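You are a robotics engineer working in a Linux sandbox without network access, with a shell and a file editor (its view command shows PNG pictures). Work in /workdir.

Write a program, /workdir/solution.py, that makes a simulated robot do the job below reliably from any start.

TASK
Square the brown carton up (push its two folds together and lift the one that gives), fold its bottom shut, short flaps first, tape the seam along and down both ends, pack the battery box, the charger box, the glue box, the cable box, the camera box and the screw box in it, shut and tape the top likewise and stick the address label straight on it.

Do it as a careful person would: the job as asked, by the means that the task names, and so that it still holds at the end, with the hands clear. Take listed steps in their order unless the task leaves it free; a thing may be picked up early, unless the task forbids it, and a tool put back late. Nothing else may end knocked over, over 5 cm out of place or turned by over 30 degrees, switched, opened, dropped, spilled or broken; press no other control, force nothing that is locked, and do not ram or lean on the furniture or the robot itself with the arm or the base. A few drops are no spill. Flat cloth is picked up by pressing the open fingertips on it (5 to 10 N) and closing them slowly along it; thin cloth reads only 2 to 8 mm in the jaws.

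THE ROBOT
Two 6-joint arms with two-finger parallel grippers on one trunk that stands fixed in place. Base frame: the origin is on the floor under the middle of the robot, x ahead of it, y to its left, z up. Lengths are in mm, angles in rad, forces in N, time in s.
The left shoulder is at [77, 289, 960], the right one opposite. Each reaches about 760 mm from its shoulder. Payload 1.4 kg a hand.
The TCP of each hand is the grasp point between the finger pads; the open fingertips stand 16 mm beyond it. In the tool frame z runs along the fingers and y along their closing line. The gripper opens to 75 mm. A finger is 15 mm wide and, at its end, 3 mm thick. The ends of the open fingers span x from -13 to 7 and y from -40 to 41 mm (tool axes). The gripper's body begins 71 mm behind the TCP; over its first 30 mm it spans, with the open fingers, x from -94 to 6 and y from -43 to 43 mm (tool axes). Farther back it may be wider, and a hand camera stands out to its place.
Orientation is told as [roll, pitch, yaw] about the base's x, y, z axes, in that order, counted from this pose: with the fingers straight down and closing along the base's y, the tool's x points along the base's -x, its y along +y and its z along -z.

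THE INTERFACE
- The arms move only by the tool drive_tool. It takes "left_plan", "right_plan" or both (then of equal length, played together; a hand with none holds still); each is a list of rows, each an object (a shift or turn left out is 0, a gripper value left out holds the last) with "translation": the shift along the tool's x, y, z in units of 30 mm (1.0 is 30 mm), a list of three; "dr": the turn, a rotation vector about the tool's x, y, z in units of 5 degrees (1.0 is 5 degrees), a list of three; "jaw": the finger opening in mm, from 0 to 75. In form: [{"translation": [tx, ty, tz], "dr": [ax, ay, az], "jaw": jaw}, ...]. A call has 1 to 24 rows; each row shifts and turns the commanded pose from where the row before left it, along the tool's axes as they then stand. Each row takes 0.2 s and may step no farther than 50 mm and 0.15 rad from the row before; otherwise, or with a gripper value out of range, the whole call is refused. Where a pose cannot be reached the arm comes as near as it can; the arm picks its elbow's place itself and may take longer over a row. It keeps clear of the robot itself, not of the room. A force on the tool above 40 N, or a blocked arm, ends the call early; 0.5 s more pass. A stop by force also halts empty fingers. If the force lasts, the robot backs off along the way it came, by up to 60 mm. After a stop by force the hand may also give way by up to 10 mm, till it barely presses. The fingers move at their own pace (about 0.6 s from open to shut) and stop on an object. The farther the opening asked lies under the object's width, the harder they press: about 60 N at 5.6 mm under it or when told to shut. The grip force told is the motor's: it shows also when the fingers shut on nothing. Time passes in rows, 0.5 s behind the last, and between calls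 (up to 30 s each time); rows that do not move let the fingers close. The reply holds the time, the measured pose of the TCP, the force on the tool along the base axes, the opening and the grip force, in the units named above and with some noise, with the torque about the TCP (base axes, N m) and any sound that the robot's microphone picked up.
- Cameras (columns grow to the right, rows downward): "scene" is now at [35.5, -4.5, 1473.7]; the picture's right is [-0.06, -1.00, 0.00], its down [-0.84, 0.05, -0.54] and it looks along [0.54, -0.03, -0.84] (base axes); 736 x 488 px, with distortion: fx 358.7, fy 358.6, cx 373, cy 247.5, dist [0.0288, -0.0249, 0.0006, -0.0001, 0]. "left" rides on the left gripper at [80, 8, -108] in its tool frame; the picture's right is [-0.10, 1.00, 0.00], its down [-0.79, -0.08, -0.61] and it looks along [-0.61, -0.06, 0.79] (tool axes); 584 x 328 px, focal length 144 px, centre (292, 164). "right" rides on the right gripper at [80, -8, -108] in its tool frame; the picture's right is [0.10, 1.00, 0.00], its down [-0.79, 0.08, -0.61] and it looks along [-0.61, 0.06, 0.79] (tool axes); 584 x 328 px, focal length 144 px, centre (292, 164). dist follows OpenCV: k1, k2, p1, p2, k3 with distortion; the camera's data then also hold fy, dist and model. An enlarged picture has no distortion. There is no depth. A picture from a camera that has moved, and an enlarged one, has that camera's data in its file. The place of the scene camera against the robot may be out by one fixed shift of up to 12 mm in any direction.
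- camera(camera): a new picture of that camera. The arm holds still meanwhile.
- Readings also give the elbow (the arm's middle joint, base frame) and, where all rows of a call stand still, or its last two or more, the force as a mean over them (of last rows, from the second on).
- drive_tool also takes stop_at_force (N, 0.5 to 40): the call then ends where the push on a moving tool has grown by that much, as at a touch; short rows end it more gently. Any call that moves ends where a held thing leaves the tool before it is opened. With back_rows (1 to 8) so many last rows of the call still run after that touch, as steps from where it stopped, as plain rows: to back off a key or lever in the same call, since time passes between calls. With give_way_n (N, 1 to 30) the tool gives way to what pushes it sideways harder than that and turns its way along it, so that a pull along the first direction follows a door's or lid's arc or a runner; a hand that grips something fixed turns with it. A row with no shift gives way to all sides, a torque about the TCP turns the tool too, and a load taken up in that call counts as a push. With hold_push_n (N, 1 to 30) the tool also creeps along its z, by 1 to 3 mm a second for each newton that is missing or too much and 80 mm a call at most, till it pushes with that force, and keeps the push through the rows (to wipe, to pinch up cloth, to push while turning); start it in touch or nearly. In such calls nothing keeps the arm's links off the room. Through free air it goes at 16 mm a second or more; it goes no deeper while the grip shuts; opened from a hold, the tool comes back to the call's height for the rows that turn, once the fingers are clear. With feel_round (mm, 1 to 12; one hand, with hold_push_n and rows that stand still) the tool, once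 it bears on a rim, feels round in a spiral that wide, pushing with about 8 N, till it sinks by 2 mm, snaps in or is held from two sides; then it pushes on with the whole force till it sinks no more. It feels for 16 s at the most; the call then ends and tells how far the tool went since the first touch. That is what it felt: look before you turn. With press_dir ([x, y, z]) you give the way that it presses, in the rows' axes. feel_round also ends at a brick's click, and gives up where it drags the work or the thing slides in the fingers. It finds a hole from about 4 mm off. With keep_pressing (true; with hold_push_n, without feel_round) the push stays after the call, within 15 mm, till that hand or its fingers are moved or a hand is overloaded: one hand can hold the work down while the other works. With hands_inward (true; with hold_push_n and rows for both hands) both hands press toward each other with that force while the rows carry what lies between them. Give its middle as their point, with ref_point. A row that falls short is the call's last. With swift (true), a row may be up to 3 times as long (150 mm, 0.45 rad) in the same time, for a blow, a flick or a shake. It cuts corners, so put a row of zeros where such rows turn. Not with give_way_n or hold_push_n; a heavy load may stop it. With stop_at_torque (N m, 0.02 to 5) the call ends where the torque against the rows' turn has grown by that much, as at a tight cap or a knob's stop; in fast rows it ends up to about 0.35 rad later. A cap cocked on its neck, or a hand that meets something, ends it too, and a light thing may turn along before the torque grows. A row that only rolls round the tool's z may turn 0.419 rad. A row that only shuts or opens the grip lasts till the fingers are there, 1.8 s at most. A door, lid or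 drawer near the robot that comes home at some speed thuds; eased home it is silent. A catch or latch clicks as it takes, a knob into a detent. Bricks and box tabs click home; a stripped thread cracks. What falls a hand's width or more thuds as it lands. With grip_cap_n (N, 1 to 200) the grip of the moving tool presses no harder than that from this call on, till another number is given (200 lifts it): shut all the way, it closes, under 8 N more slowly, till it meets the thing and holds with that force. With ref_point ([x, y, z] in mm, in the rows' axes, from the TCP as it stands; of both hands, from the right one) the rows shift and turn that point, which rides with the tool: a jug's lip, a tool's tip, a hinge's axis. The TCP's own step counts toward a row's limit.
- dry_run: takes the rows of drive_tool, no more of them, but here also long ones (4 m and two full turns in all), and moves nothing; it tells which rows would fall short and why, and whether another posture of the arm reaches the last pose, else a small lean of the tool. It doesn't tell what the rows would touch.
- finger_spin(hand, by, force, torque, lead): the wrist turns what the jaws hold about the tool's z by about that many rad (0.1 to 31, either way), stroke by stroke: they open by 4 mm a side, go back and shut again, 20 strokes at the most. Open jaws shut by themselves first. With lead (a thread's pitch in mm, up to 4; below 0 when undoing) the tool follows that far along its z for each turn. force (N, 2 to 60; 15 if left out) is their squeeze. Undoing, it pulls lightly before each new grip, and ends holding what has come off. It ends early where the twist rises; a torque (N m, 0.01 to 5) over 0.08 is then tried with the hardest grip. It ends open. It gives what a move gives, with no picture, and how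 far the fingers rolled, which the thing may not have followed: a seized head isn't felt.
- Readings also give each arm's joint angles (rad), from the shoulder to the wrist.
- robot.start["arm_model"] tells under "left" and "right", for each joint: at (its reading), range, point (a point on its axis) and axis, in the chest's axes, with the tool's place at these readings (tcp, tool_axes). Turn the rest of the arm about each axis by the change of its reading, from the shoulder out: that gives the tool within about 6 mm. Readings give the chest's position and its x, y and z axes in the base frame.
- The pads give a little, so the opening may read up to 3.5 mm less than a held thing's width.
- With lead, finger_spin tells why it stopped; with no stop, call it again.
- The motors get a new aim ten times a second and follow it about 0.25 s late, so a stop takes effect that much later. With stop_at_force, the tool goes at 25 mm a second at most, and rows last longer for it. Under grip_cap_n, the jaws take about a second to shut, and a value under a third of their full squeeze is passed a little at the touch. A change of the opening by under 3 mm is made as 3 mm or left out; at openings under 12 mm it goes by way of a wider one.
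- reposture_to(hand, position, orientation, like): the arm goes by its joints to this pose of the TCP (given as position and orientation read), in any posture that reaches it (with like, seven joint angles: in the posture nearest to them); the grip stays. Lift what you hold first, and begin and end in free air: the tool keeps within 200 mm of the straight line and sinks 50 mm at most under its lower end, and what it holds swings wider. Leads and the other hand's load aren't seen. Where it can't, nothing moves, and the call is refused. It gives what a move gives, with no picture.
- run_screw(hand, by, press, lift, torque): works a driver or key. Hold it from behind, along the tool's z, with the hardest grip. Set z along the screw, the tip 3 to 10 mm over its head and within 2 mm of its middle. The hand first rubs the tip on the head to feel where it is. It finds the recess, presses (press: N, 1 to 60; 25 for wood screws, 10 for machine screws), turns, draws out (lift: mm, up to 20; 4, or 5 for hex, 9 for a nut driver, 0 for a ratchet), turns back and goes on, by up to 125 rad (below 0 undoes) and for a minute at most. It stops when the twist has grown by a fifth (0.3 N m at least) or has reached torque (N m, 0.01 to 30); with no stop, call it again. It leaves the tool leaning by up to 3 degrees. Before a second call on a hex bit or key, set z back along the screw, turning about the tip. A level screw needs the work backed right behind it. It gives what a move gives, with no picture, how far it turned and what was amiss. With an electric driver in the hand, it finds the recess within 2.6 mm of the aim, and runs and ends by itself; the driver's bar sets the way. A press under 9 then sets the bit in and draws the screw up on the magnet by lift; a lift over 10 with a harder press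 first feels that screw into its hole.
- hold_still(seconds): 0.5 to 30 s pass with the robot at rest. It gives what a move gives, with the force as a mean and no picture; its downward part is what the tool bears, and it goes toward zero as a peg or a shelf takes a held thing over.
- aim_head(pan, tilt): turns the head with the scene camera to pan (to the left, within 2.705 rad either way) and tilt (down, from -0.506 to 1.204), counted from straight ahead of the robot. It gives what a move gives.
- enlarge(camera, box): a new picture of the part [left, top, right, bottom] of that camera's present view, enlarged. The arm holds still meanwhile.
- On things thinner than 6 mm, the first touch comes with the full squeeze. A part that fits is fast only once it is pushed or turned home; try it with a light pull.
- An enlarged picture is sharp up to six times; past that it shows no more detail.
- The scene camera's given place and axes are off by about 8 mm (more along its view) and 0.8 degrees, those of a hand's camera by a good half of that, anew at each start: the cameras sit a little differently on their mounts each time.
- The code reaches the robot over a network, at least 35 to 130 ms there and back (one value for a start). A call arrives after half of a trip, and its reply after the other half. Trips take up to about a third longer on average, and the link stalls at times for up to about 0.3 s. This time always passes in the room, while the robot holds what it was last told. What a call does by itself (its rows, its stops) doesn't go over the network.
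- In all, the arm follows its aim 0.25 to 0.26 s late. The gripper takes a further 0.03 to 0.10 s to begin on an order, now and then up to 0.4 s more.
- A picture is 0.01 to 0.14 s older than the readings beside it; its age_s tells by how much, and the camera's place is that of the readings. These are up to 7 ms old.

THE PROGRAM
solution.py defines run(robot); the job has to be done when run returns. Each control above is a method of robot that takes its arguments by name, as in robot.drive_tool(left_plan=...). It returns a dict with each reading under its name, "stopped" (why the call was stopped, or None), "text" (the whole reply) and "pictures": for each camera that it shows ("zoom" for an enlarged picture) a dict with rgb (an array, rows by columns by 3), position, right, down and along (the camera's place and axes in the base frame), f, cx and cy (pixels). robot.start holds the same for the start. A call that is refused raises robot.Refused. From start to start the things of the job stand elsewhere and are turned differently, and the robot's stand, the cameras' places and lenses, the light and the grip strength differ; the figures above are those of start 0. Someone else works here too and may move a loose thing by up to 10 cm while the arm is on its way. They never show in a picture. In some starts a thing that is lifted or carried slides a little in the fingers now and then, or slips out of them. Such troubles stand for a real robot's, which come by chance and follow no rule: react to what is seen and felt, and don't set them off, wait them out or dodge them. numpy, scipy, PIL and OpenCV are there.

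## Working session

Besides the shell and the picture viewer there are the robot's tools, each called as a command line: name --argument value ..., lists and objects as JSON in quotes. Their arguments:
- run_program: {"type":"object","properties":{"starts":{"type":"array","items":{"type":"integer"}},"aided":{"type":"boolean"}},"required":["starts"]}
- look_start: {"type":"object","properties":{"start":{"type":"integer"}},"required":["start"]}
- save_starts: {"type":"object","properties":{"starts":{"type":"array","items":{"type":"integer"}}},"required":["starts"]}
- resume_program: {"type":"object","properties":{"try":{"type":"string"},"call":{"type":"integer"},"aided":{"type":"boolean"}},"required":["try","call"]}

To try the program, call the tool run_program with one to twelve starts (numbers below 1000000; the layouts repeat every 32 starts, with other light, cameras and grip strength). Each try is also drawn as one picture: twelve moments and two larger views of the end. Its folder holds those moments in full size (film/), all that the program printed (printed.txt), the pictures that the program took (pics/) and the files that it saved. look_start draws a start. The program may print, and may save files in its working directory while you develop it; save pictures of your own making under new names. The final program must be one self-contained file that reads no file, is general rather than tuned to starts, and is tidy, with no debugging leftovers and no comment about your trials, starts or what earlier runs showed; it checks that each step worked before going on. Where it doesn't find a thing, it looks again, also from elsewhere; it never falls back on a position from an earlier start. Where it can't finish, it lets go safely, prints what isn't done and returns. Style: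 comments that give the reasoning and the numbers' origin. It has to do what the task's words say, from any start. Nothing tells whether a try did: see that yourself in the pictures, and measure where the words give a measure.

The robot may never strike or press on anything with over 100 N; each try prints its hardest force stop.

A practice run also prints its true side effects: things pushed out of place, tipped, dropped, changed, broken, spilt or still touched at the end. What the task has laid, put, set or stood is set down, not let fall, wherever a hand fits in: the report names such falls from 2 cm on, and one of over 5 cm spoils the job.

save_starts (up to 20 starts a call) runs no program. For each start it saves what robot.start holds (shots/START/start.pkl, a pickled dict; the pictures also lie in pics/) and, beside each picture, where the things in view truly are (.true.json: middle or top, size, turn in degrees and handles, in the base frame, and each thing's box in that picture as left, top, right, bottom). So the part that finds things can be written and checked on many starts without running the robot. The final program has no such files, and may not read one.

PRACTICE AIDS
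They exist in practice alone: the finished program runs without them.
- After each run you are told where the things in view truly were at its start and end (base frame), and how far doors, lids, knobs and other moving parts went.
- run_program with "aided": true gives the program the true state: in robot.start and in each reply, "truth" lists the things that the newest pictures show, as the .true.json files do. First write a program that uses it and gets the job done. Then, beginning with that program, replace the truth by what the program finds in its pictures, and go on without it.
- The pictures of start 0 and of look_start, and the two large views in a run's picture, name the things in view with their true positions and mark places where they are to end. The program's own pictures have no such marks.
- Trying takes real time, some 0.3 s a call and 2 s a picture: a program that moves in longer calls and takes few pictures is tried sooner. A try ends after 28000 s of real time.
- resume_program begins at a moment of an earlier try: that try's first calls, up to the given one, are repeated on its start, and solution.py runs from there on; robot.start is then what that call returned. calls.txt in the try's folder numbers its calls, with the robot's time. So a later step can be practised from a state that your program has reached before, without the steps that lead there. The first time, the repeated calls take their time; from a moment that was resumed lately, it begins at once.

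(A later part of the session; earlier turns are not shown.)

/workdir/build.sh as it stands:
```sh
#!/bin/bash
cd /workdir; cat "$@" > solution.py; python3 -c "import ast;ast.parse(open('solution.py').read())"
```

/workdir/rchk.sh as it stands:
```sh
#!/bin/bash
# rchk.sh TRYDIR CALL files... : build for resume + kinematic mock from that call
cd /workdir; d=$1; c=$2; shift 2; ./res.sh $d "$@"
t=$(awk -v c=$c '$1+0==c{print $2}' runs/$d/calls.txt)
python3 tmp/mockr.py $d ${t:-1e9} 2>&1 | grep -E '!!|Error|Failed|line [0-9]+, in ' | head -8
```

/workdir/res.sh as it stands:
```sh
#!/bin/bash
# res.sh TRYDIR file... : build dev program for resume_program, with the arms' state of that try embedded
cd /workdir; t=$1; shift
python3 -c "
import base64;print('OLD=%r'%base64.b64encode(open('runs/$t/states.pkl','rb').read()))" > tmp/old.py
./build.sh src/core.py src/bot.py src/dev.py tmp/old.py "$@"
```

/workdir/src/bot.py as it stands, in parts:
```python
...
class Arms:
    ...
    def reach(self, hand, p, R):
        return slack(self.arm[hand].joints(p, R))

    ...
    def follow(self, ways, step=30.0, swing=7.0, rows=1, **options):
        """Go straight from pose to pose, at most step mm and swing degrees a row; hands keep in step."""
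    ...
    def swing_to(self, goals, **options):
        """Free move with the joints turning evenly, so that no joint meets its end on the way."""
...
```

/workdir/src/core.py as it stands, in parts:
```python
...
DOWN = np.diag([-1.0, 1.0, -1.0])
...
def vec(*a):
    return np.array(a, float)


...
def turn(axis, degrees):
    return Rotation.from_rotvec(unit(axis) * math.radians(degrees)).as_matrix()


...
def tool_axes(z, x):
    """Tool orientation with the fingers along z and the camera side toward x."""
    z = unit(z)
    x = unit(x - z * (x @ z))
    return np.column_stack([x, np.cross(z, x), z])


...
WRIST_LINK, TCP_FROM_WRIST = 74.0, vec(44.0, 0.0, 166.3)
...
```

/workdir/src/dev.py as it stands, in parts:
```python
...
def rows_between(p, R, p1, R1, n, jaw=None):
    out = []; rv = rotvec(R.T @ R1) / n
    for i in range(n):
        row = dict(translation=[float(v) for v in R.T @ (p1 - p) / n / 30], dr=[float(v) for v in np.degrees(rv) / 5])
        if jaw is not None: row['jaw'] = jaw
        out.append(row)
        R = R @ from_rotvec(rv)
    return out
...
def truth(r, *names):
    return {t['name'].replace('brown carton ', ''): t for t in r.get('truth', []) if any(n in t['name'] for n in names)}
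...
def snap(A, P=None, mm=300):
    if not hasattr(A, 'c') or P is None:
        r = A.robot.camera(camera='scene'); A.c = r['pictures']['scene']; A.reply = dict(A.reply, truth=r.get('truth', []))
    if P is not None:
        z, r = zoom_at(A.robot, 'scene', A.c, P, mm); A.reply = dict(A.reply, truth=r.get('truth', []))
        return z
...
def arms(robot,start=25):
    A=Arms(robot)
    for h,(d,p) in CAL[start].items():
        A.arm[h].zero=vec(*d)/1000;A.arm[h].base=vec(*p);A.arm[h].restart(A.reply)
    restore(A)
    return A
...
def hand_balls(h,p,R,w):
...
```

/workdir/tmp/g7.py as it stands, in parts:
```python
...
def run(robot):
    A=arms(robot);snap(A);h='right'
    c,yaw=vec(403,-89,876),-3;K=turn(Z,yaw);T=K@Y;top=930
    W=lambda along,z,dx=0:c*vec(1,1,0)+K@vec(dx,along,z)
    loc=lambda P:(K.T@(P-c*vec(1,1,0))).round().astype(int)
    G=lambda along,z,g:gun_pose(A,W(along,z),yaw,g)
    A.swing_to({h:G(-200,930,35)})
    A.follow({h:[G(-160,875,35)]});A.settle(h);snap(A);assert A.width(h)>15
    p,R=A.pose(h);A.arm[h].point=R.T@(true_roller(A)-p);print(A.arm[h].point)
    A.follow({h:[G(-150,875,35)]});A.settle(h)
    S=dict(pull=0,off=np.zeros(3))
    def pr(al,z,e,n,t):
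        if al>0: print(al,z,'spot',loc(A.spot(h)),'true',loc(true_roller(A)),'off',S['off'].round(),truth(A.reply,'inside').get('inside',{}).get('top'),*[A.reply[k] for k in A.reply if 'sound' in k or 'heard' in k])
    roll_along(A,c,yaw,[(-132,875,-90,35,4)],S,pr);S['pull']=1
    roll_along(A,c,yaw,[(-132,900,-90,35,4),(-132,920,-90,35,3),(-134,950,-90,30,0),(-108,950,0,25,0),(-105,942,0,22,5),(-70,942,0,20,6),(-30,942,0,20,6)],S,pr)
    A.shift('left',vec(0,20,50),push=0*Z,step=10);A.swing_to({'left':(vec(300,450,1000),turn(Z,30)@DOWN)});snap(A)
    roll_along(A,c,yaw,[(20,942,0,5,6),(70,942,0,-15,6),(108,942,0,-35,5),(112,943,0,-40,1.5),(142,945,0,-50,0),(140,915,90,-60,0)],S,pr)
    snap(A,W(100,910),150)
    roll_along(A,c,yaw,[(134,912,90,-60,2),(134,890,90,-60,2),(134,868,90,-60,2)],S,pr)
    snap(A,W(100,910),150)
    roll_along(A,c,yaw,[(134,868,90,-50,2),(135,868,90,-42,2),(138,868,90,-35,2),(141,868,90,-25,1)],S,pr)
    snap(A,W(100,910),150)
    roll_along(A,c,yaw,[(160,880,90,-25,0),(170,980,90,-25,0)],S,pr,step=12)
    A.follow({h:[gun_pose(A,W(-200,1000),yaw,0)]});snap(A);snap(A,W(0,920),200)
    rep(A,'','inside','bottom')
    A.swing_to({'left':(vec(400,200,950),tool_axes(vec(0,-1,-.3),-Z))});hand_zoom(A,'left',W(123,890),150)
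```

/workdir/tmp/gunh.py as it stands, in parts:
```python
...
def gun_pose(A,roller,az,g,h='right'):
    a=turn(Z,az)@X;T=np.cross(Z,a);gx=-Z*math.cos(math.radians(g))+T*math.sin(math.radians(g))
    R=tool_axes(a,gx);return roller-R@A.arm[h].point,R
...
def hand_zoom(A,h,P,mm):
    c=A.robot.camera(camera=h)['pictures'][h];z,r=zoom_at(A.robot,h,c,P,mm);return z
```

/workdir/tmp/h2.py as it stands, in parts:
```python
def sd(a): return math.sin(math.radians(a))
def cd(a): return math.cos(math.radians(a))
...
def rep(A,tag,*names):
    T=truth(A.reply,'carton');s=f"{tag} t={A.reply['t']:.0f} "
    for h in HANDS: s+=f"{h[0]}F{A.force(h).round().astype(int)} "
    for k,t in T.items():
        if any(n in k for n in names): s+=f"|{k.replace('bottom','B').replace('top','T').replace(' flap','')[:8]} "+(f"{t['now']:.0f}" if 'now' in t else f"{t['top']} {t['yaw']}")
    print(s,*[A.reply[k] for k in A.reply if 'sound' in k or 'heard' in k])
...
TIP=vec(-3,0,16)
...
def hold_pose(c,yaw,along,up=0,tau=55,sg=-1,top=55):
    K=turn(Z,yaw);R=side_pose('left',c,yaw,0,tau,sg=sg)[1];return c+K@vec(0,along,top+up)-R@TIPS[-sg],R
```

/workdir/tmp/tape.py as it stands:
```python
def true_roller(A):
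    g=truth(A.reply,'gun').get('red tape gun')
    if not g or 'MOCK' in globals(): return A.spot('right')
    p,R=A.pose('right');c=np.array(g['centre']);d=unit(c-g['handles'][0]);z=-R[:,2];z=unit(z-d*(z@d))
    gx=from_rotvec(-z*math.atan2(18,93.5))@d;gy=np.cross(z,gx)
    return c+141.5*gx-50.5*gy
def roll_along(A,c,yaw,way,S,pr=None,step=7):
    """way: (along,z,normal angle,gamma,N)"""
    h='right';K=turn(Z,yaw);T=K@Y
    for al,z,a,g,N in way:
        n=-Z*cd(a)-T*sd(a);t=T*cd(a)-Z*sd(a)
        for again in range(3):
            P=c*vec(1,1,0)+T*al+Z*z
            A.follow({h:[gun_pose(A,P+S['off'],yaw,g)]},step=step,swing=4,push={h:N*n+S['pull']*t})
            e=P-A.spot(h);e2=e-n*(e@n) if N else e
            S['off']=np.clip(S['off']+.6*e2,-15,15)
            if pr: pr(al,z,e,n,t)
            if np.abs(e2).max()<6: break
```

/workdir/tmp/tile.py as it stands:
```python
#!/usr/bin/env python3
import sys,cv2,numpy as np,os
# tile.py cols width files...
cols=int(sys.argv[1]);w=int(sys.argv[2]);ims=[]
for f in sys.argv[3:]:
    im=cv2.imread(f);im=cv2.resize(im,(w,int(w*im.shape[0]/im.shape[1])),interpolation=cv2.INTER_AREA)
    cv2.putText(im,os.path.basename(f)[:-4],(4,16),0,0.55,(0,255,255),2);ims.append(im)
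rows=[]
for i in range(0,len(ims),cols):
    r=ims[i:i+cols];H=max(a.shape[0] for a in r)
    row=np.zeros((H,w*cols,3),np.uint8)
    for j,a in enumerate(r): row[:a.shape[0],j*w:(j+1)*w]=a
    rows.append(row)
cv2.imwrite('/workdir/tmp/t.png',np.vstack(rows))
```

resume_program --try "041_start25" --call 181 --aided true

```text
start 25: the program ran to its end; ended at 368 s after 52 calls; force stops 0; side effects: order gun is still touched; picture: runs/047_start25/film.png
truly, at the start (base frame, mm): battery box middle [387.0, 116.0, 749.0], turned -144.0 degrees; brown carton inside top [445.0, -105.0, 828.0], turned -90.0 degrees; charger box middle [601.0, 267.0, 757.0], turned 140.0 degrees; glue box middle [444.0, 211.0, 753.0], turned -178.0 degrees; cable box middle [515.0, 85.0, 752.0], turned -2.0 degrees; camera box middle [432.0, 336.0, 751.0], turned -15.0 degrees; screw box middle [550.0, 158.0, 750.0], turned -67.0 degrees; address label middle [665.0, 150.0, 815.0], turned -90.0 degrees; brown carton left bottom flap middle [400.0, -70.0, 749.0], turned to 0.0 degrees (shut 90.0, open 0.0); brown carton front bottom flap middle [396.0, -105.0, 742.0], turned to 0.0 degrees (shut 90.0, open 0.0); brown carton left wall middle [490.0, -70.0, 749.0], turned to 2.0 degrees (shut 90.0, open 0.0); brown carton back bottom flap middle [396.0, -275.0, 752.0], turned to 0.0 degrees (shut 90.0, open 0.0); brown carton back wall middle [490.0, -275.0, 752.0], turned to 178.0 degrees (shut 90.0, open 0.0); brown carton left top flap middle [580.0, -70.0, 749.0], turned to 0.0 degrees (shut 90.0, open 0.0); brown carton front top flap middle [584.0, -105.0, 742.0], turned to 0.0 degrees (shut 90.0, open 0.0); brown carton back top flap middle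 [584.0, -275.0, 752.0], turned to 0.0 degrees (shut 90.0, open 0.0)
truly, at the end (base frame, mm): brown carton middle [314.0, -113.0, 876.0], turned -94.0 degrees; battery box middle [387.0, 116.0, 749.0], turned -144.0 degrees; brown carton inside top [401.0, -119.0, 921.0], turned -94.0 degrees; charger box middle [601.0, 267.0, 757.0], turned 140.0 degrees; glue box middle [444.0, 211.0, 753.0], turned -178.0 degrees; cable box middle [515.0, 95.0, 752.0], turned 4.0 degrees; camera box middle [432.0, 336.0, 751.0], turned -15.0 degrees; screw box middle [550.0, 158.0, 750.0], turned -67.0 degrees; address label middle [665.0, 150.0, 815.0], turned -90.0 degrees; red tape gun middle [383.0, -334.0, 1122.0], turned -105.0 degrees; brown carton left wall middle [409.0, 4.0, 876.0], turned to 90.9 degrees (shut 90.0, open 0.0); brown carton left bottom flap middle [407.0, -39.0, 921.0], turned to 92.9 degrees (shut 90.0, open 0.0); brown carton left top flap middle [409.0, 4.0, 787.0], turned to 0.7 degrees (shut 90.0, open 0.0); brown carton right bottom flap middle [395.0, -196.0, 922.0], turned to 92.2 degrees (shut 90.0, open 0.0); brown carton right wall middle [393.0, -239.0, 876.0], turned to 90.9 degrees (shut 90.0, open 0.0); brown carton front bottom flap middle [357.0, -116.0, 927.0], turned to 90.4 degrees (shut 90.0, open 0.0)
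truly, parts that move: brown carton left bottom flap turns from 90 (shut) to 0 (open) degrees: 0 at the start, 0 to 93.3 on the way, 92.9 at the end; brown carton front bottom flap turns from 90 (shut) to 0 (open) degrees: 0 at the start, 0 to 90.4 on the way, 90.4 at the end; brown carton left wall turns from 90 (shut) to 0 (open) degrees: 2 at the start, 2 to 90.9 on the way, 90.9 at the end; brown carton back bottom flap turns from 90 (shut) to 0 (open) degrees: 0 at the start, 0 to 90.4 on the way, 90.2 at the end; brown carton back wall turns from 90 (shut) to 0 (open) degrees: 178 at the start, 89.1 to 178 on the way, 89.1 at the end; brown carton left top flap turns from 90 (shut) to 0 (open) degrees: 0 at the start, 0 to 0.7 on the way, 0.7 at the end; brown carton front top flap turns from 90 (shut) to 0 (open) degrees: 0 at the start, 0 to 0 on the way, 0 at the end; brown carton back top flap turns from 90 (shut) to 0 (open) degrees: 0 at the start, 0 to 0 on the way, 0 at the end
restored 292.0 291.6
[195.35  22.37   4.99]
20 942 spot [  0  26 941] true [ -2  23 942] off [ -6. -11.  -7.] [403.0, -88.0, 921.0] rip, rip
70 942 spot [  3  77 941] true [  0  73 941] off [ -8. -15.  -7.] [403.0, -88.0, 921.0] rip, rip, rip
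70 942 spot [  0  73 941] true [ -2  69 942] off [ -8. -15.  -7.] [403.0, -88.0, 921.0]
108 942 spot [ -2  97 938] true [ -6  92 940] off [-7. -8. -7.] [403.0, -88.0, 921.0] rip
108 942 spot [ -2  99 939] true [ -5  93 939] off [-5. -3. -7.] [403.0, -88.0, 921.0]
108 942 spot [ -2 105 939] true [ -6  99 939] off [-4. -1. -7.] [403.0, -88.0, 921.0]
112 943 spot [ -2 111 939] true [ -4 106 941] off [-3. -0. -7.] [403.0, -88.0, 921.0] rip
142 945 spot [  0 148 931] true [ -3 144 931] off [-3. -4.  1.] [403.0, -88.0, 921.0]
142 945 spot [ -1 144 939] true [ -5 140 936] off [-2. -5.  5.] [403.0, -88.0, 921.0]
140 915 spot [  1 144 908] true [ -3 140 906] off [-3. -8.  9.] [403.0, -89.0, 921.0]
140 915 spot [ -1 138 911] true [ -5 133 909] off [-2. -6. 11.] [403.0, -93.0, 921.0]
134 912 spot [ -4 121 919] true [-11 119 917] off [ 1. -7.  7.] [401.0, -108.0, 921.0]
134 912 spot [ -3 120 912] true [-10 116 914] off [ 2. -7.  7.] [401.0, -110.0, 921.0]
134 890 spot [ -1 118 890] true [ -6 115 889] off [ 3. -7.  7.] [401.0, -112.0, 921.0]
134 868 spot [ -1 116 868] true [ -7 112 869] off [ 3. -7.  7.] [401.0, -114.0, 921.0]
134 868 spot [  1 115 870] true [ -5 112 868] off [ 2. -7.  5.] [401.0, -115.0, 921.0]
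135 868 spot [ -1 115 871] true [ -4 112 868] off [ 3. -7.  4.] [401.0, -116.0, 921.0]
138 868 spot [  1 117 868] true [ -3 110 863] off [ 2. -7.  4.] [401.0, -118.0, 921.0]
141 868 spot [  3 131 869] true [ -2 127 862] off [ 0. -7.  3.] [401.0, -118.0, 921.0]
160 880 spot [  0 152 875] true [ -1 145 871] off [ 1. -2.  6.] [401.0, -119.0, 921.0]
160 880 spot [  0 156 877] true [ -2 150 871] off [1. 0. 8.] [401.0, -119.0, 921.0]
170 980 spot [  4 175 978] true [ -2 170 972] off [-2. -3.  9.] [401.0, -119.0, 921.0]
 t=362 lF[ 0  0 -1] rF[-2  0  2] |inside [401.0, -119.0, 921.0] -94.0|right B 92|front B 90|back B 90|left B 93 snap
```

```bash
cd /workdir; ls runs/047_start25/pics/*zoom.png; python3 tmp/tile.py 3 500 runs/047_start25/pics/*zoom.png runs/047_start25/film/08*; tail -30 runs/047_start25/calls.txt | tr '\n' ';'
```

```text
runs/047_start25/pics/263_zoom.png
runs/047_start25/pics/268_zoom.png
runs/047_start25/pics/273_zoom.png
runs/047_start25/pics/280_zoom.png
runs/047_start25/pics/283_zoom.png
204 329.4 s drive_tool;205 330.2 s drive_tool;206 333.8 s drive_tool;207 334.6 s drive_tool;208 335.4 s drive_tool;209 336.8 s drive_tool;210 339.2 s drive_tool;211 340.2 s drive_tool;212 342.4 s drive_tool;213 343.2 s drive_tool;214 343.3 s enlarge;215 344.3 s drive_tool;216 345.1 s drive_tool;217 346.5 s drive_tool;218 347.9 s drive_tool;219 348.0 s enlarge;220 349.6 s drive_tool;221 351.1 s drive_tool;222 352.4 s drive_tool;223 354.0 s drive_tool;224 354.1 s enlarge;225 355.1 s drive_tool;226 355.9 s drive_tool;227 358.3 s drive_tool;228 362.1 s drive_tool;229 362.2 s camera;230 362.3 s enlarge;231 367.5 s drive_tool;232 367.6 s camera;233 367.7 s enlarge;
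```

View /workdir/tmp/t.png

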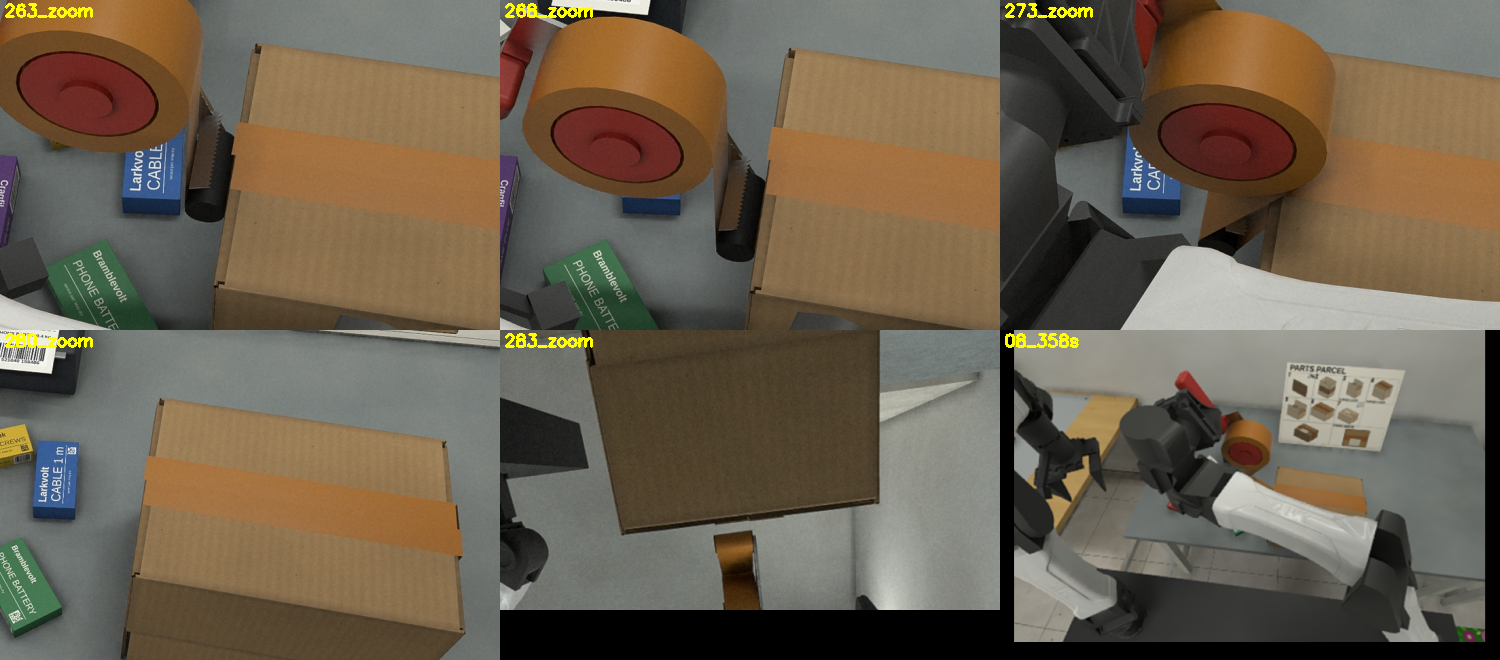

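```bash
cd /workdir
python3 - <<'E'
a=open('/workdir/tmp/g7.py').read()
a=a[:a.index("    roll_along(A,c,yaw,[(20,")]+'''    roll_along(A,c,yaw,[(30,942,0,5,6),(100,942,0,-30,5),(112,943,0,-40,1.5),(142,945,0,-50,0),(140,915,90,-60,0)],S)
    S['pull']=0
    for z in (912,890,868):
        c=np.array(truth(A.reply,'inside')['inside']['top']);roll_along(A,c,yaw,[(134,z,90,-60,1.5)],S,pr)
    for g in (-45,-35,-25,-15,-5,5):
        c=np.array(truth(A.reply,'inside')['inside']['top']);b=-11*vec(sd(g),-cd(g))-27*vec(cd(g),sd(g))
        roll_along(A,c,yaw,[(122-b[0],890-b[1],90,g,1.5)],S,pr)
        if 'snap' in A.reply.get('text',''): break
    print('g',g);snap(A,W(100,910),150)
    roll_along(A,c,yaw,[(175,885,90,g,0),(185,980,90,-25,0)],S,pr,step=12)
    A.follow({h:[gun_pose(A,W(-200,1000),yaw,0)]});snap(A);snap(A,W(0,920),200)
    rep(A,'','inside','bottom')
    A.swing_to({'left':(vec(400,150,950),tool_axes(vec(0,-1,-.3),-Z))});hand_zoom(A,'left',W(123,890),150)
'''
open('/workdir/tmp/g8.py','w').write(a)
E
./rchk.sh 041_start25 181 tmp/h2.py tmp/gunh.py tmp/tape.py tmp/g8.py
```

```text
(no output)
```

resume_program --try "041_start25" --call 181 --aided true

```text
start 25: the program ran to its end; ended at 382 s after 58 calls; force stops 0; side effects: order gun is still touched; picture: runs/048_start25/film.png
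truly, at the start (base frame, mm): battery box middle [387.0, 116.0, 749.0], turned -144.0 degrees; brown carton inside top [445.0, -105.0, 828.0], turned -90.0 degrees; charger box middle [601.0, 267.0, 757.0], turned 140.0 degrees; glue box middle [444.0, 211.0, 753.0], turned -178.0 degrees; cable box middle [515.0, 85.0, 752.0], turned -2.0 degrees; camera box middle [432.0, 336.0, 751.0], turned -15.0 degrees; screw box middle [550.0, 158.0, 750.0], turned -67.0 degrees; address label middle [665.0, 150.0, 815.0], turned -90.0 degrees; brown carton left bottom flap middle [400.0, -70.0, 749.0], turned to 0.0 degrees (shut 90.0, open 0.0); brown carton front bottom flap middle [396.0, -105.0, 742.0], turned to 0.0 degrees (shut 90.0, open 0.0); brown carton left wall middle [490.0, -70.0, 749.0], turned to 2.0 degrees (shut 90.0, open 0.0); brown carton back bottom flap middle [396.0, -275.0, 752.0], turned to 0.0 degrees (shut 90.0, open 0.0); brown carton back wall middle [490.0, -275.0, 752.0], turned to 178.0 degrees (shut 90.0, open 0.0); brown carton left top flap middle [580.0, -70.0, 749.0], turned to 0.0 degrees (shut 90.0, open 0.0); brown carton front top flap middle [584.0, -105.0, 742.0], turned to 0.0 degrees (shut 90.0, open 0.0); brown carton back top flap middle [584.0, -275.0, 752.0], turned to 0.0 degrees (shut 90.0, open 0.0)
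truly, at the end (base frame, mm): brown carton middle [304.0, -322.0, 876.0], turned -94.0 degrees; battery box middle [387.0, 116.0, 749.0], turned -144.0 degrees; brown carton inside top [390.0, -328.0, 921.0], turned -94.0 degrees; charger box middle [601.0, 267.0, 757.0], turned 140.0 degrees; glue box middle [444.0, 211.0, 753.0], turned -178.0 degrees; cable box middle [515.0, 95.0, 752.0], turned 4.0 degrees; camera box middle [432.0, 336.0, 751.0], turned -15.0 degrees; screw box middle [550.0, 158.0, 750.0], turned -67.0 degrees; address label middle [665.0, 150.0, 815.0], turned -90.0 degrees; red tape gun middle [372.0, -560.0, 1144.0], turned -60.0 degrees; brown carton right bottom flap middle [385.0, -405.0, 922.0], turned to 91.5 degrees (shut 90.0, open 0.0); brown carton right wall middle [382.0, -448.0, 876.0], turned to 90.9 degrees (shut 90.0, open 0.0); label feeder middle [691.0, 150.0, 777.0], turned -90.0 degrees; brown carton front bottom flap middle [347.0, -325.0, 927.0], turned to 90.3 degrees (shut 90.0, open 0.0); brown carton back bottom flap middle [434.0, -328.0, 927.0], turned to 90.1 degrees (shut 90.0, open 0.0); brown carton left wall middle [399.0, -205.0, 876.0], turned to 90.9 degrees (shut 90.0, open 0.0)
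truly, parts that move: brown carton left bottom flap turns from 90 (shut) to 0 (open) degrees: 0 at the start, 0 to 93.3 on the way, 92.1 at the end; brown carton front bottom flap turns from 90 (shut) to 0 (open) degrees: 0 at the start, 0 to 90.4 on the way, 90.3 at the end; brown carton left wall turns from 90 (shut) to 0 (open) degrees: 2 at the start, 2 to 90.9 on the way, 90.9 at the end; brown carton back bottom flap turns from 90 (shut) to 0 (open) degrees: 0 at the start, 0 to 90.4 on the way, 90.1 at the end; brown carton back wall turns from 90 (shut) to 0 (open) degrees: 178 at the start, 89.1 to 178 on the way, 89.1 at the end; brown carton left top flap turns from 90 (shut) to 0 (open) degrees: 0 at the start, 0 to 0.7 on the way, 0.7 at the end; brown carton front top flap turns from 90 (shut) to 0 (open) degrees: 0 at the start, 0 to 0 on the way, 0 at the end; brown carton back top flap turns from 90 (shut) to 0 (open) degrees: 0 at the start, 0 to 0 on the way, 0 at the end
restored 292.0 291.6
[195.94  21.54   4.81]
134 912 spot [  3 122 920] true [ -3 121 919] off [-2. -4.  1.] [402.0, -112.0, 921.0]
134 912 spot [  0 120 916] true [ -4 118 914] off [-2. -4. -1.] [402.0, -115.0, 921.0]
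134 890 spot [ -1 120 892] true [ -8 117 891] off [-2. -4. -2.] [401.0, -136.0, 921.0]
134 868 spot [ -1 117 871] true [ -8 115 870] off [-1. -4. -4.] [399.0, -159.0, 921.0]
133.31370849898477 863.1299423149112 spot [  1 119 860] true [ -4 117 860] off [-2. -4. -2.] [398.0, -180.0, 921.0]
137.80776439594126 865.5027637313428 spot [ -3 116 865] true [ -7 113 864] off [-0. -5. -1.] [396.0, -205.0, 921.0]
141.82150937084185 868.619921275598 spot [ -1 118 867] true [ -5 115 868] off [ 0. -5. -1.] [394.0, -236.0, 921.0]
145.2329878136771 872.3867016930521 spot [  0 123 869] true [ -2 122 870] off [ 0. -5.  1.] [392.0, -274.0, 921.0]
147.9385436782529 876.6886532668041 spot [  1 132 880] true [ -1 131 880] off [-0. -5. -1.] [390.0, -310.0, 921.0]
149.85597001870138 881.3950633751775 spot [ 10 146 898] true [  7 145 898] off [ -6.  -4. -11.] None
149.85597001870138 881.3950633751775 spot [ 11 152 899] true [  8 152 899] off [-13.  -4. -15.] None
149.85597001870138 881.3950633751775 spot [  6 155 898] true [  5 152 899] off [-15.  -4. -15.] None
g 5
175 885 spot [ -4 186 885] true [ -5 183 885] off [-13. -10. -15.] None snap
175 885 spot [ -1 175 889] true [ -4 174 889] off [-12. -11. -15.] None
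185 980 spot [-12 176 960] true [-16 172 962] off [-5. -6. -3.] None
185 980 spot [ -1 177 974] true [ -6 175 975] off [-4. -1.  1.] None
185 980 spot [ -2 183 976] true [ -6 183 976] off [-2.  0.  3.] None
 t=377 lF[ 0  0 -1] rF[-2  1  1] |inside [390.0, -328.0, 921.0] -94.0|right B 92|front B 90|back B 90|left B 92
```

```bash
cd /workdir; python3 tmp/tile.py 3 500 runs/048_start25/pics/*zoom.png
```

```text
(no output)
```

View /workdir/tmp/t.png

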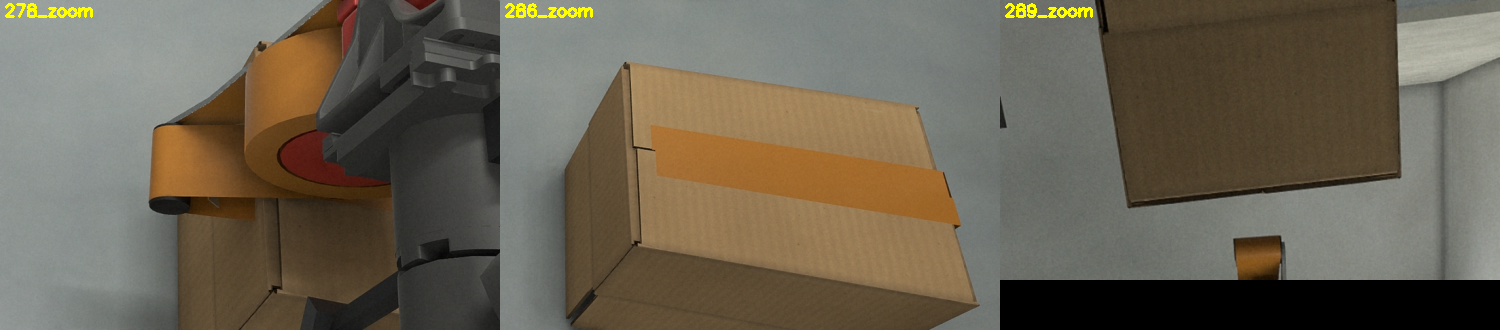

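```bash
cd /workdir
cat > tmp/g9.py <<'E'
import itertools
exec(open('src/core.py').read()+open('src/bot.py').read()+open('src/dev.py').read()+open('tmp/h2.py').read()+open('tmp/gunh.py').read())
pt=vec(196,25,3)
def gp(roller,az,g):
    a=turn(Z,az)@X;T=np.cross(Z,a);R=tool_axes(a,-Z*cd(g)+T*sd(g));return roller-R@pt,R
def rballs(p,R):
    P,r=hand_balls('right',p,R,22);G=np.array([(-95,0,0,15),(-60,0,0,15),(-30,0,0,15),(88,-26,0,56),(150,10,10,25),(196,25,10,22)],float)
    return np.vstack([P,p+G[:,:3]@R.T]),np.r_[r,G[:,3]]
def gap(a,b): return (np.linalg.norm(a[0][:,None]-b[0][None],axis=2)-a[1][:,None]-b[1][None]).min()
W1=[(-150,-55,35),(-135,12,30),(-100,12,22),(-20,12,20)];W2=[(-20,12,20),(50,12,0),(110,12,-30),(135,12,-50),(135,-55,-60),(145,-55,-10)]
for az in (20,30,40,50):
  K=turn(Z,az);T=K@Y;a=K@X
  for cx,cy in itertools.product((400,440,480),(-60,-120,-180)):
    out=[]
    for top in (930,848):
        c=vec(cx,cy,top);G=lambda W:[gp(c+T*al+Z*z,az,g) for al,z,g in W]
        r=min(reach('right',*g) for g in G(W1+W2))
        if r<.1: out=None;break
        h1=hold_pose(c-55*Z,az,75);r1=reach('left',*h1);g1=min(gap(hand_balls('left',*h1,75),rballs(*g)) for g in G(W1))
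        RB=[rballs(*g) for g in G(W2)];best=(-99,)
        for al,tau,la,roll in itertools.product((-20,30,80),(35,50,65),(60,80,100),(0,90,180,270)):
            d=turn(Z,la)@X;z=-d*sd(tau)-Z*cd(tau);R=tool_axes(z,-d)@turn(Z,roll);p=c+T*al+a*66-R@TIP;q=reach('left',p,R)
            if q>.15:
                B=hand_balls('left',p,R,0);g=min(gap(B,b) for b in RB)
                if (B[0][14:,2]-B[1][14:]).min()>top+5: best=max(best,(round(g),round(q,2),al,tau,la,roll))
        out.append(f'gun {r:.2f} h1 {r1:.2f}/{g1:.0f} h2 {best}')
    if out: print(az,cx,cy,' | '.join(out))
E
time python3 tmp/g9.py
```

```text
20 400 -60 gun 0.45 h1 0.91/69 h2 (-25, 0.33, 80, 35, 80, 0) | gun 0.17 h1 0.74/69 h2 (3, 0.33, 80, 35, 80, 0)
20 400 -120 gun 0.47 h1 1.04/69 h2 (-21, 0.42, 80, 35, 80, 180) | gun 0.22 h1 0.89/69 h2 (3, 0.17, 80, 35, 80, 0)
20 400 -180 gun 0.48 h1 1.21/69 h2 (-22, 0.56, 80, 50, 80, 90) | gun 0.19 h1 1.08/69 h2 (-10, 0.68, 80, 35, 80, 180)
20 440 -60 gun 0.53 h1 0.97/69 h2 (-36, 0.36, 80, 35, 80, 0) | gun 0.25 h1 0.90/69 h2 (1, 0.36, 80, 35, 80, 0)
20 440 -120 gun 0.56 h1 1.07/69 h2 (-27, 0.28, 80, 50, 80, 90) | gun 0.30 h1 1.04/69 h2 (-18, 0.21, 80, 35, 80, 0)
20 440 -180 gun 0.50 h1 1.16/69 h2 (-23, 0.34, 80, 35, 100, 180) | gun 0.21 h1 1.16/69 h2 (-23, 0.68, 80, 35, 100, 180)
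20 480 -60 gun 0.61 h1 0.94/69 h2 (-41, 0.76, 80, 50, 100, 90) | gun 0.34 h1 0.94/69 h2 (-17, 0.39, 80, 35, 80, 0)
20 480 -120 gun 0.64 h1 1.03/69 h2 (-39, 0.27, 80, 35, 100, 180) | gun 0.39 h1 1.03/69 h2 (-33, 0.64, 80, 35, 100, 180)
20 480 -180 gun 0.53 h1 1.11/69 h2 (-41, 0.52, 80, 50, 100, 90) | gun 0.25 h1 1.11/69 h2 (-24, 0.27, 80, 35, 100, 180)
30 400 -60 gun 0.55 h1 0.82/69 h2 (-10, 0.47, 80, 35, 80, 180) | gun 0.30 h1 0.65/69 h2 (5, 0.3, 30, 35, 60, 0)
30 400 -120 gun 0.49 h1 0.97/69 h2 (-10, 0.16, 80, 35, 80, 0) | gun 0.20 h1 0.82/69 h2 (7, 0.17, 80, 50, 60, 90)
30 440 -60 gun 0.62 h1 0.95/69 h2 (-17, 0.67, 80, 35, 100, 180) | gun 0.38 h1 0.79/69 h2 (4, 0.36, 80, 35, 80, 0)
30 440 -120 gun 0.50 h1 1.10/69 h2 (-17, 0.46, 80, 50, 80, 90) | gun 0.21 h1 0.95/69 h2 (4, 0.21, 80, 35, 80, 0)
30 480 -60 gun 0.64 h1 1.10/69 h2 (-17, 0.55, 80, 35, 100, 180) | gun 0.41 h1 0.95/69 h2 (-10, 0.39, 80, 35, 80, 0)
30 480 -120 gun 0.52 h1 1.22/69 h2 (-16, 0.24, 80, 35, 80, 0) | gun 0.24 h1 1.10/69 h2 (-15, 0.24, 80, 35, 80, 0)
40 400 -60 gun 0.49 h1 0.78/69 h2 (10, 0.56, 30, 50, 80, 90) | gun 0.20 h1 0.61/69 h2 (34, 0.24, 80, 50, 60, 90)
40 440 -60 gun 0.50 h1 0.90/69 h2 (3, 0.35, 30, 50, 80, 90) | gun 0.21 h1 0.73/69 h2 (18, 0.63, 30, 50, 80, 90)
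40 480 -60 gun 0.51 h1 1.03/69 h2 (1, 0.23, 80, 50, 80, 90) | gun 0.23 h1 0.88/69 h2 (4, 0.38, 80, 35, 80, 0)
real	0m3.181s
user	0m3.149s
sys	0m0.091s
```

```bash
cd /workdir; python3 - <<'E'
s=open('/workdir/tmp/g9.py').read()
s=s.replace("W1=[(-150,-55,35),(-135,12,30)","W1=[(-150,-50,25),(-135,12,25)").replace("(135,12,-50),(135,-55,-60),(145,-55,-10)","(135,12,-45),(135,-50,-55),(145,-50,-15)")
s=s.replace("for az in (20,30,40,50)","for az in (35,45,55,65)").replace("(400,440,480),(-60,-120,-180)","(380,420,460),(40,-20,-80,-140)").replace("(-20,30,80),(35,50,65),(60,80,100),(0,90,180,270)","(-20,30,80),(30,45,60),(40,60,80,100),(0,45,90,135,180)")
s=s.replace("out.append(f'gun {r:.2f}","out.append(f'x{min(min(g[0][0],(g[0]-g[1]@TCP_FROM_WRIST)[0]) for g in G(W2)):.0f} gun {r:.2f}").replace(" h1 {r1:.2f}/{g1:.0f}"," h1 {r1:.2f}")
open('/workdir/tmp/g9.py','w').write(s)
E
python3 tmp/g9.py
```

```text
35 380 40 x59 gun 0.57 h1 0.57 h2 (-15, 0.43, -20, 60, 80, 90) | x59 gun 0.37 h1 0.36 h2 (8, 0.51, 80, 60, 80, 90)
35 380 -20 x59 gun 0.57 h1 0.65 h2 (-10, 0.51, -20, 60, 80, 90) | x59 gun 0.37 h1 0.46 h2 (18, 0.76, 80, 45, 80, 135)
35 380 -80 x59 gun 0.57 h1 0.79 h2 (8, 0.51, 80, 60, 80, 90) | x59 gun 0.27 h1 0.62 h2 (39, 0.22, 80, 60, 60, 90)
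35 380 -140 x59 gun 0.48 h1 0.97 h2 (24, 0.69, 80, 45, 80, 135) | x59 gun 0.12 h1 0.81 h2 (39, 0.35, 80, 60, 60, 90)
35 420 40 x99 gun 0.65 h1 0.69 h2 (-17, 0.74, 30, 45, 100, 135) | x99 gun 0.44 h1 0.50 h2 (1, 0.4, 80, 60, 80, 90)
35 420 -20 x99 gun 0.66 h1 0.77 h2 (-21, 0.37, -20, 60, 80, 90) | x99 gun 0.44 h1 0.60 h2 (8, 0.67, 80, 45, 80, 135)
35 420 -80 x99 gun 0.58 h1 0.90 h2 (5, 0.24, -20, 60, 80, 90) | x99 gun 0.28 h1 0.74 h2 (18, 0.77, 80, 45, 80, 135)
35 420 -140 x99 gun 0.50 h1 1.08 h2 (14, 0.53, 80, 45, 80, 135) | x99 gun 0.13 h1 0.93 h2 (27, 0.81, 80, 45, 80, 135)
35 460 40 x139 gun 0.73 h1 0.83 h2 (-24, 0.48, 30, 30, 100, 45) | x139 gun 0.52 h1 0.65 h2 (-9, 0.52, 80, 30, 80, 0)
35 460 -20 x139 gun 0.70 h1 0.91 h2 (-14, 0.23, 80, 60, 80, 90) | x139 gun 0.45 h1 0.74 h2 (1, 0.45, 80, 30, 80, 0)
35 460 -80 x139 gun 0.59 h1 1.03 h2 (1, 0.46, 80, 60, 80, 90) | x139 gun 0.29 h1 0.88 h2 (1, 0.3, 80, 30, 80, 0)
35 460 -140 x139 gun 0.51 h1 1.21 h2 (10, 0.52, 80, 60, 80, 90) | x139 gun 0.14 h1 1.06 h2 (10, 0.52, 80, 60, 80, 90)
45 380 40 x36 gun 0.69 h1 0.51 h2 (23, 0.4, -20, 60, 80, 90) | x36 gun 0.44 h1 0.30 h2 (32, 0.51, 80, 60, 80, 90)
45 380 -20 x36 gun 0.58 h1 0.63 h2 (32, 0.49, 30, 60, 80, 90) | x36 gun 0.28 h1 0.44 h2 (40, 0.16, 80, 60, 60, 90)
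45 380 -80 x36 gun 0.50 h1 0.79 h2 (39, 0.17, 80, 45, 60, 90) | x36 gun 0.13 h1 0.62 h2 (40, 0.32, 80, 60, 60, 90)
45 420 40 x76 gun 0.69 h1 0.62 h2 (7, 0.24, 30, 60, 80, 90) | x76 gun 0.44 h1 0.43 h2 (31, 0.46, 80, 60, 80, 90)
45 420 -20 x76 gun 0.58 h1 0.73 h2 (27, 0.41, -20, 60, 80, 90) | x76 gun 0.28 h1 0.55 h2 (37, 0.19, 80, 45, 60, 90)
45 420 -80 x76 gun 0.50 h1 0.89 h2 (33, 0.51, 30, 60, 80, 90) | x76 gun 0.13 h1 0.72 h2 (39, 0.24, 80, 45, 60, 90)
45 460 40 x116 gun 0.70 h1 0.75 h2 (-17, 0.21, 80, 45, 80, 45) | x116 gun 0.45 h1 0.57 h2 (19, 0.79, 80, 45, 100, 135)
45 460 -20 x116 gun 0.58 h1 0.85 h2 (23, 0.26, 30, 60, 80, 90) | x116 gun 0.29 h1 0.69 h2 (26, 0.49, 80, 60, 80, 90)
45 460 -80 x116 gun 0.50 h1 1.00 h2 (33, 0.36, 30, 60, 80, 90) | x116 gun 0.14 h1 0.85 h2 (33, 0.51, 30, 60, 80, 90)
55 380 40 x23 gun 0.58 h1 0.51 h2 (39, 0.37, 80, 60, 80, 90) | x23 gun 0.28 h1 0.29 h2 (40, 0.33, 80, 45, 60, 90)
55 380 -20 x23 gun 0.50 h1 0.65 h2 (40, 0.16, 80, 45, 60, 90) | x23 gun 0.13 h1 0.46 h2 (41, 0.25, 80, 60, 60, 90)
55 420 40 x63 gun 0.58 h1 0.60 h2 (39, 0.27, 80, 60, 80, 90) | x63 gun 0.27 h1 0.40 h2 (40, 0.19, 80, 45, 60, 90)
55 420 -20 x63 gun 0.50 h1 0.74 h2 (39, 0.49, 80, 60, 80, 90) | x63 gun 0.12 h1 0.56 h2 (40, 0.28, 80, 45, 60, 90)
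55 460 40 x103 gun 0.58 h1 0.71 h2 (38, 0.15, 80, 60, 80, 90) | x103 gun 0.28 h1 0.53 h2 (39, 0.4, 80, 60, 80, 90)
55 460 -20 x103 gun 0.50 h1 0.84 h2 (39, 0.41, 80, 60, 80, 90) | x103 gun 0.13 h1 0.68 h2 (39, 0.49, 80, 60, 80, 90)
65 380 40 x21 gun 0.50 h1 0.55 h2 (40, 0.43, 80, 60, 80, 90) | x21 gun 0.12 h1 0.34 h2 (41, 0.17, 80, 60, 60, 90)
65 420 40 x61 gun 0.50 h1 0.63 h2 (40, 0.35, 80, 60, 80, 90) | x61 gun 0.12 h1 0.43 h2 (40, 0.5, 80, 60, 80, 90)
65 460 40 x101 gun 0.14 h1 0.73 h2 (40, 0.24, 80, 60, 80, 90) | x101 gun 0.12 h1 0.55 h2 (40, 0.49, 80, 60, 80, 90)
```

```bash
cd /workdir
cat > tmp/k1.py <<'E'
@logged
def run(robot):
    A=arms(robot);h='right';A.arm[h].point=vec(196,25,3)
    A.swing_to({'left':(vec(300,450,1000),turn(Z,30)@DOWN)})
    A.swing_to({h:gun_pose(A,vec(420,-60,942),40,0)})
    p,R=A.arm[h].sent
    def dry(g):
        r=robot.dry_run(right_plan=rows_between(p,R,*g,1));return r['text']
    print(dry(gun_pose(A,vec(420,-60,950),40,0)))
    for az in (35,45,55):
        for top in (930,848):
            s=f'az{az} top{top}: '
            for cy in (30,-30,-90):
                for cx in (360,380,400,420,440,460,480,500):
                    t=dry(gun_pose(A,vec(cx,cy,top-50)+135*turn(Z,az)@Y,az,-55))
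                    if 'short' not in t or 'no row' in t.lower(): break
                    last=t
                s+=f' y{cy}:x{cx}'
            print(s)
    print(last)
E
./build.sh src/core.py src/bot.py src/dev.py tmp/h2.py tmp/gunh.py tmp/k1.py; grep -n "dry_run" -r runs/*/printed.txt tmp/*.py | head -5
```

```text
tmp/e1.py:30:    print(robot.dry_run(right_plan=[dict(translation=[0,0,-20])]))
tmp/k1.py:8:        r=robot.dry_run(right_plan=rows_between(p,R,*g,1));return r['text']
```

run_program --starts '[25]' --aided true

```text
start 25: the program ran to its end; ended at 9 s after 40 calls; force stops 0; side effects: none; picture: runs/049_start25/film.png
truly, at the start (base frame, mm): battery box middle [387.0, 116.0, 749.0], turned -144.0 degrees; brown carton inside top [445.0, -105.0, 828.0], turned -90.0 degrees; charger box middle [601.0, 267.0, 757.0], turned 140.0 degrees; glue box middle [444.0, 211.0, 753.0], turned -178.0 degrees; cable box middle [515.0, 85.0, 752.0], turned -2.0 degrees; camera box middle [432.0, 336.0, 751.0], turned -15.0 degrees; screw box middle [550.0, 158.0, 750.0], turned -67.0 degrees; address label middle [665.0, 150.0, 815.0], turned -90.0 degrees; brown carton left bottom flap middle [400.0, -70.0, 749.0], turned to 0.0 degrees (shut 90.0, open 0.0); brown carton front bottom flap middle [396.0, -105.0, 742.0], turned to 0.0 degrees (shut 90.0, open 0.0); brown carton left wall middle [490.0, -70.0, 749.0], turned to 2.0 degrees (shut 90.0, open 0.0); brown carton back bottom flap middle [396.0, -275.0, 752.0], turned to 0.0 degrees (shut 90.0, open 0.0); brown carton back wall middle [490.0, -275.0, 752.0], turned to 178.0 degrees (shut 90.0, open 0.0); brown carton left top flap middle [580.0, -70.0, 749.0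], turned to 0.0 degrees (shut 90.0, open 0.0); brown carton front top flap middle [584.0, -105.0, 742.0], turned to 0.0 degrees (shut 90.0, open 0.0); brown carton back top flap middle [584.0, -275.0, 752.0], turned to 0.0 degrees (shut 90.0, open 0.0)
truly, at the end (base frame, mm): battery box middle [387.0, 116.0, 749.0], turned -144.0 degrees; brown carton inside top [445.0, -105.0, 828.0], turned -90.0 degrees; charger box middle [601.0, 267.0, 757.0], turned 140.0 degrees; glue box middle [444.0, 211.0, 753.0], turned -178.0 degrees; cable box middle [515.0, 85.0, 752.0], turned -2.0 degrees; camera box middle [432.0, 336.0, 751.0], turned -15.0 degrees; screw box middle [550.0, 158.0, 750.0], turned -67.0 degrees; address label middle [665.0, 150.0, 815.0], turned -90.0 degrees; brown carton left bottom flap middle [400.0, -70.0, 749.0], turned to 0.0 degrees (shut 90.0, open 0.0); brown carton left wall middle [490.0, -70.0, 749.0], turned to 2.0 degrees (shut 90.0, open 0.0); brown carton front bottom flap middle [396.0, -105.0, 742.0], turned to 0.0 degrees (shut 90.0, open 0.0); brown carton left top flap middle [580.0, -70.0, 749.0], turned to 0.0 degrees (shut 90.0, open 0.0); brown carton front top flap middle [584.0, -105.0, 742.0], turned to 0.0 degrees (shut 90.0, open 0.0); brown carton back bottom flap middle [396.0, -275.0, 752.0], turned to 0.0 degrees (shut 90.0, open 0.0); brown carton back wall middle [490.0, -275.0, 752.0], turned to 178.0 degrees (shut 90.0, open 0.0)
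truly, parts that move: brown carton left bottom flap turns from 90 (shut) to 0 (open) degrees: 0 at the start, 0 to 0 on the way, 0 at the end; brown carton front bottom flap turns from 90 (shut) to 0 (open) degrees: 0 at the start, 0 to 0 on the way, 0 at the end; brown carton left wall turns from 90 (shut) to 0 (open) degrees: 2 at the start, 2 to 2 on the way, 2 at the end; brown carton back bottom flap turns from 90 (shut) to 0 (open) degrees: 0 at the start, 0 to 0 on the way, 0 at the end; brown carton back wall turns from 90 (shut) to 0 (open) degrees: 178 at the start, 178 to 178 on the way, 178 at the end; brown carton left top flap turns from 90 (shut) to 0 (open) degrees: 0 at the start, 0 to 0 on the way, 0 at the end; brown carton front top flap turns from 90 (shut) to 0 (open) degrees: 0 at the start, 0 to 0 on the way, 0 at the end; brown carton back top flap turns from 90 (shut) to 0 (open) degrees: 0 at the start, 0 to 0 on the way, 0 at the end
every row is in reach
az35 top930:  y30:x420 y-30:x360 y-90:x360
az35 top848:  y30:x420 y-30:x380 y-90:x360
az45 top930:  y30:x360 y-30:x380 y-90:x360
az45 top848:  y30:x440 y-30:x380 y-90:x360
az55 top930:  y30:x400 y-30:x380 y-90:x360
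az55 top848:  y30:x400 y-30:x380 y-90:x360
right hand would fall short: row 1 (row 1: the arm would meet the robot's body; short by 26.0 mm and 0.052 rad; no clear posture reaches the last pose from here; it does with the tool turned by [-0.175, 0.122, 0.157] rad about the base axes)
```

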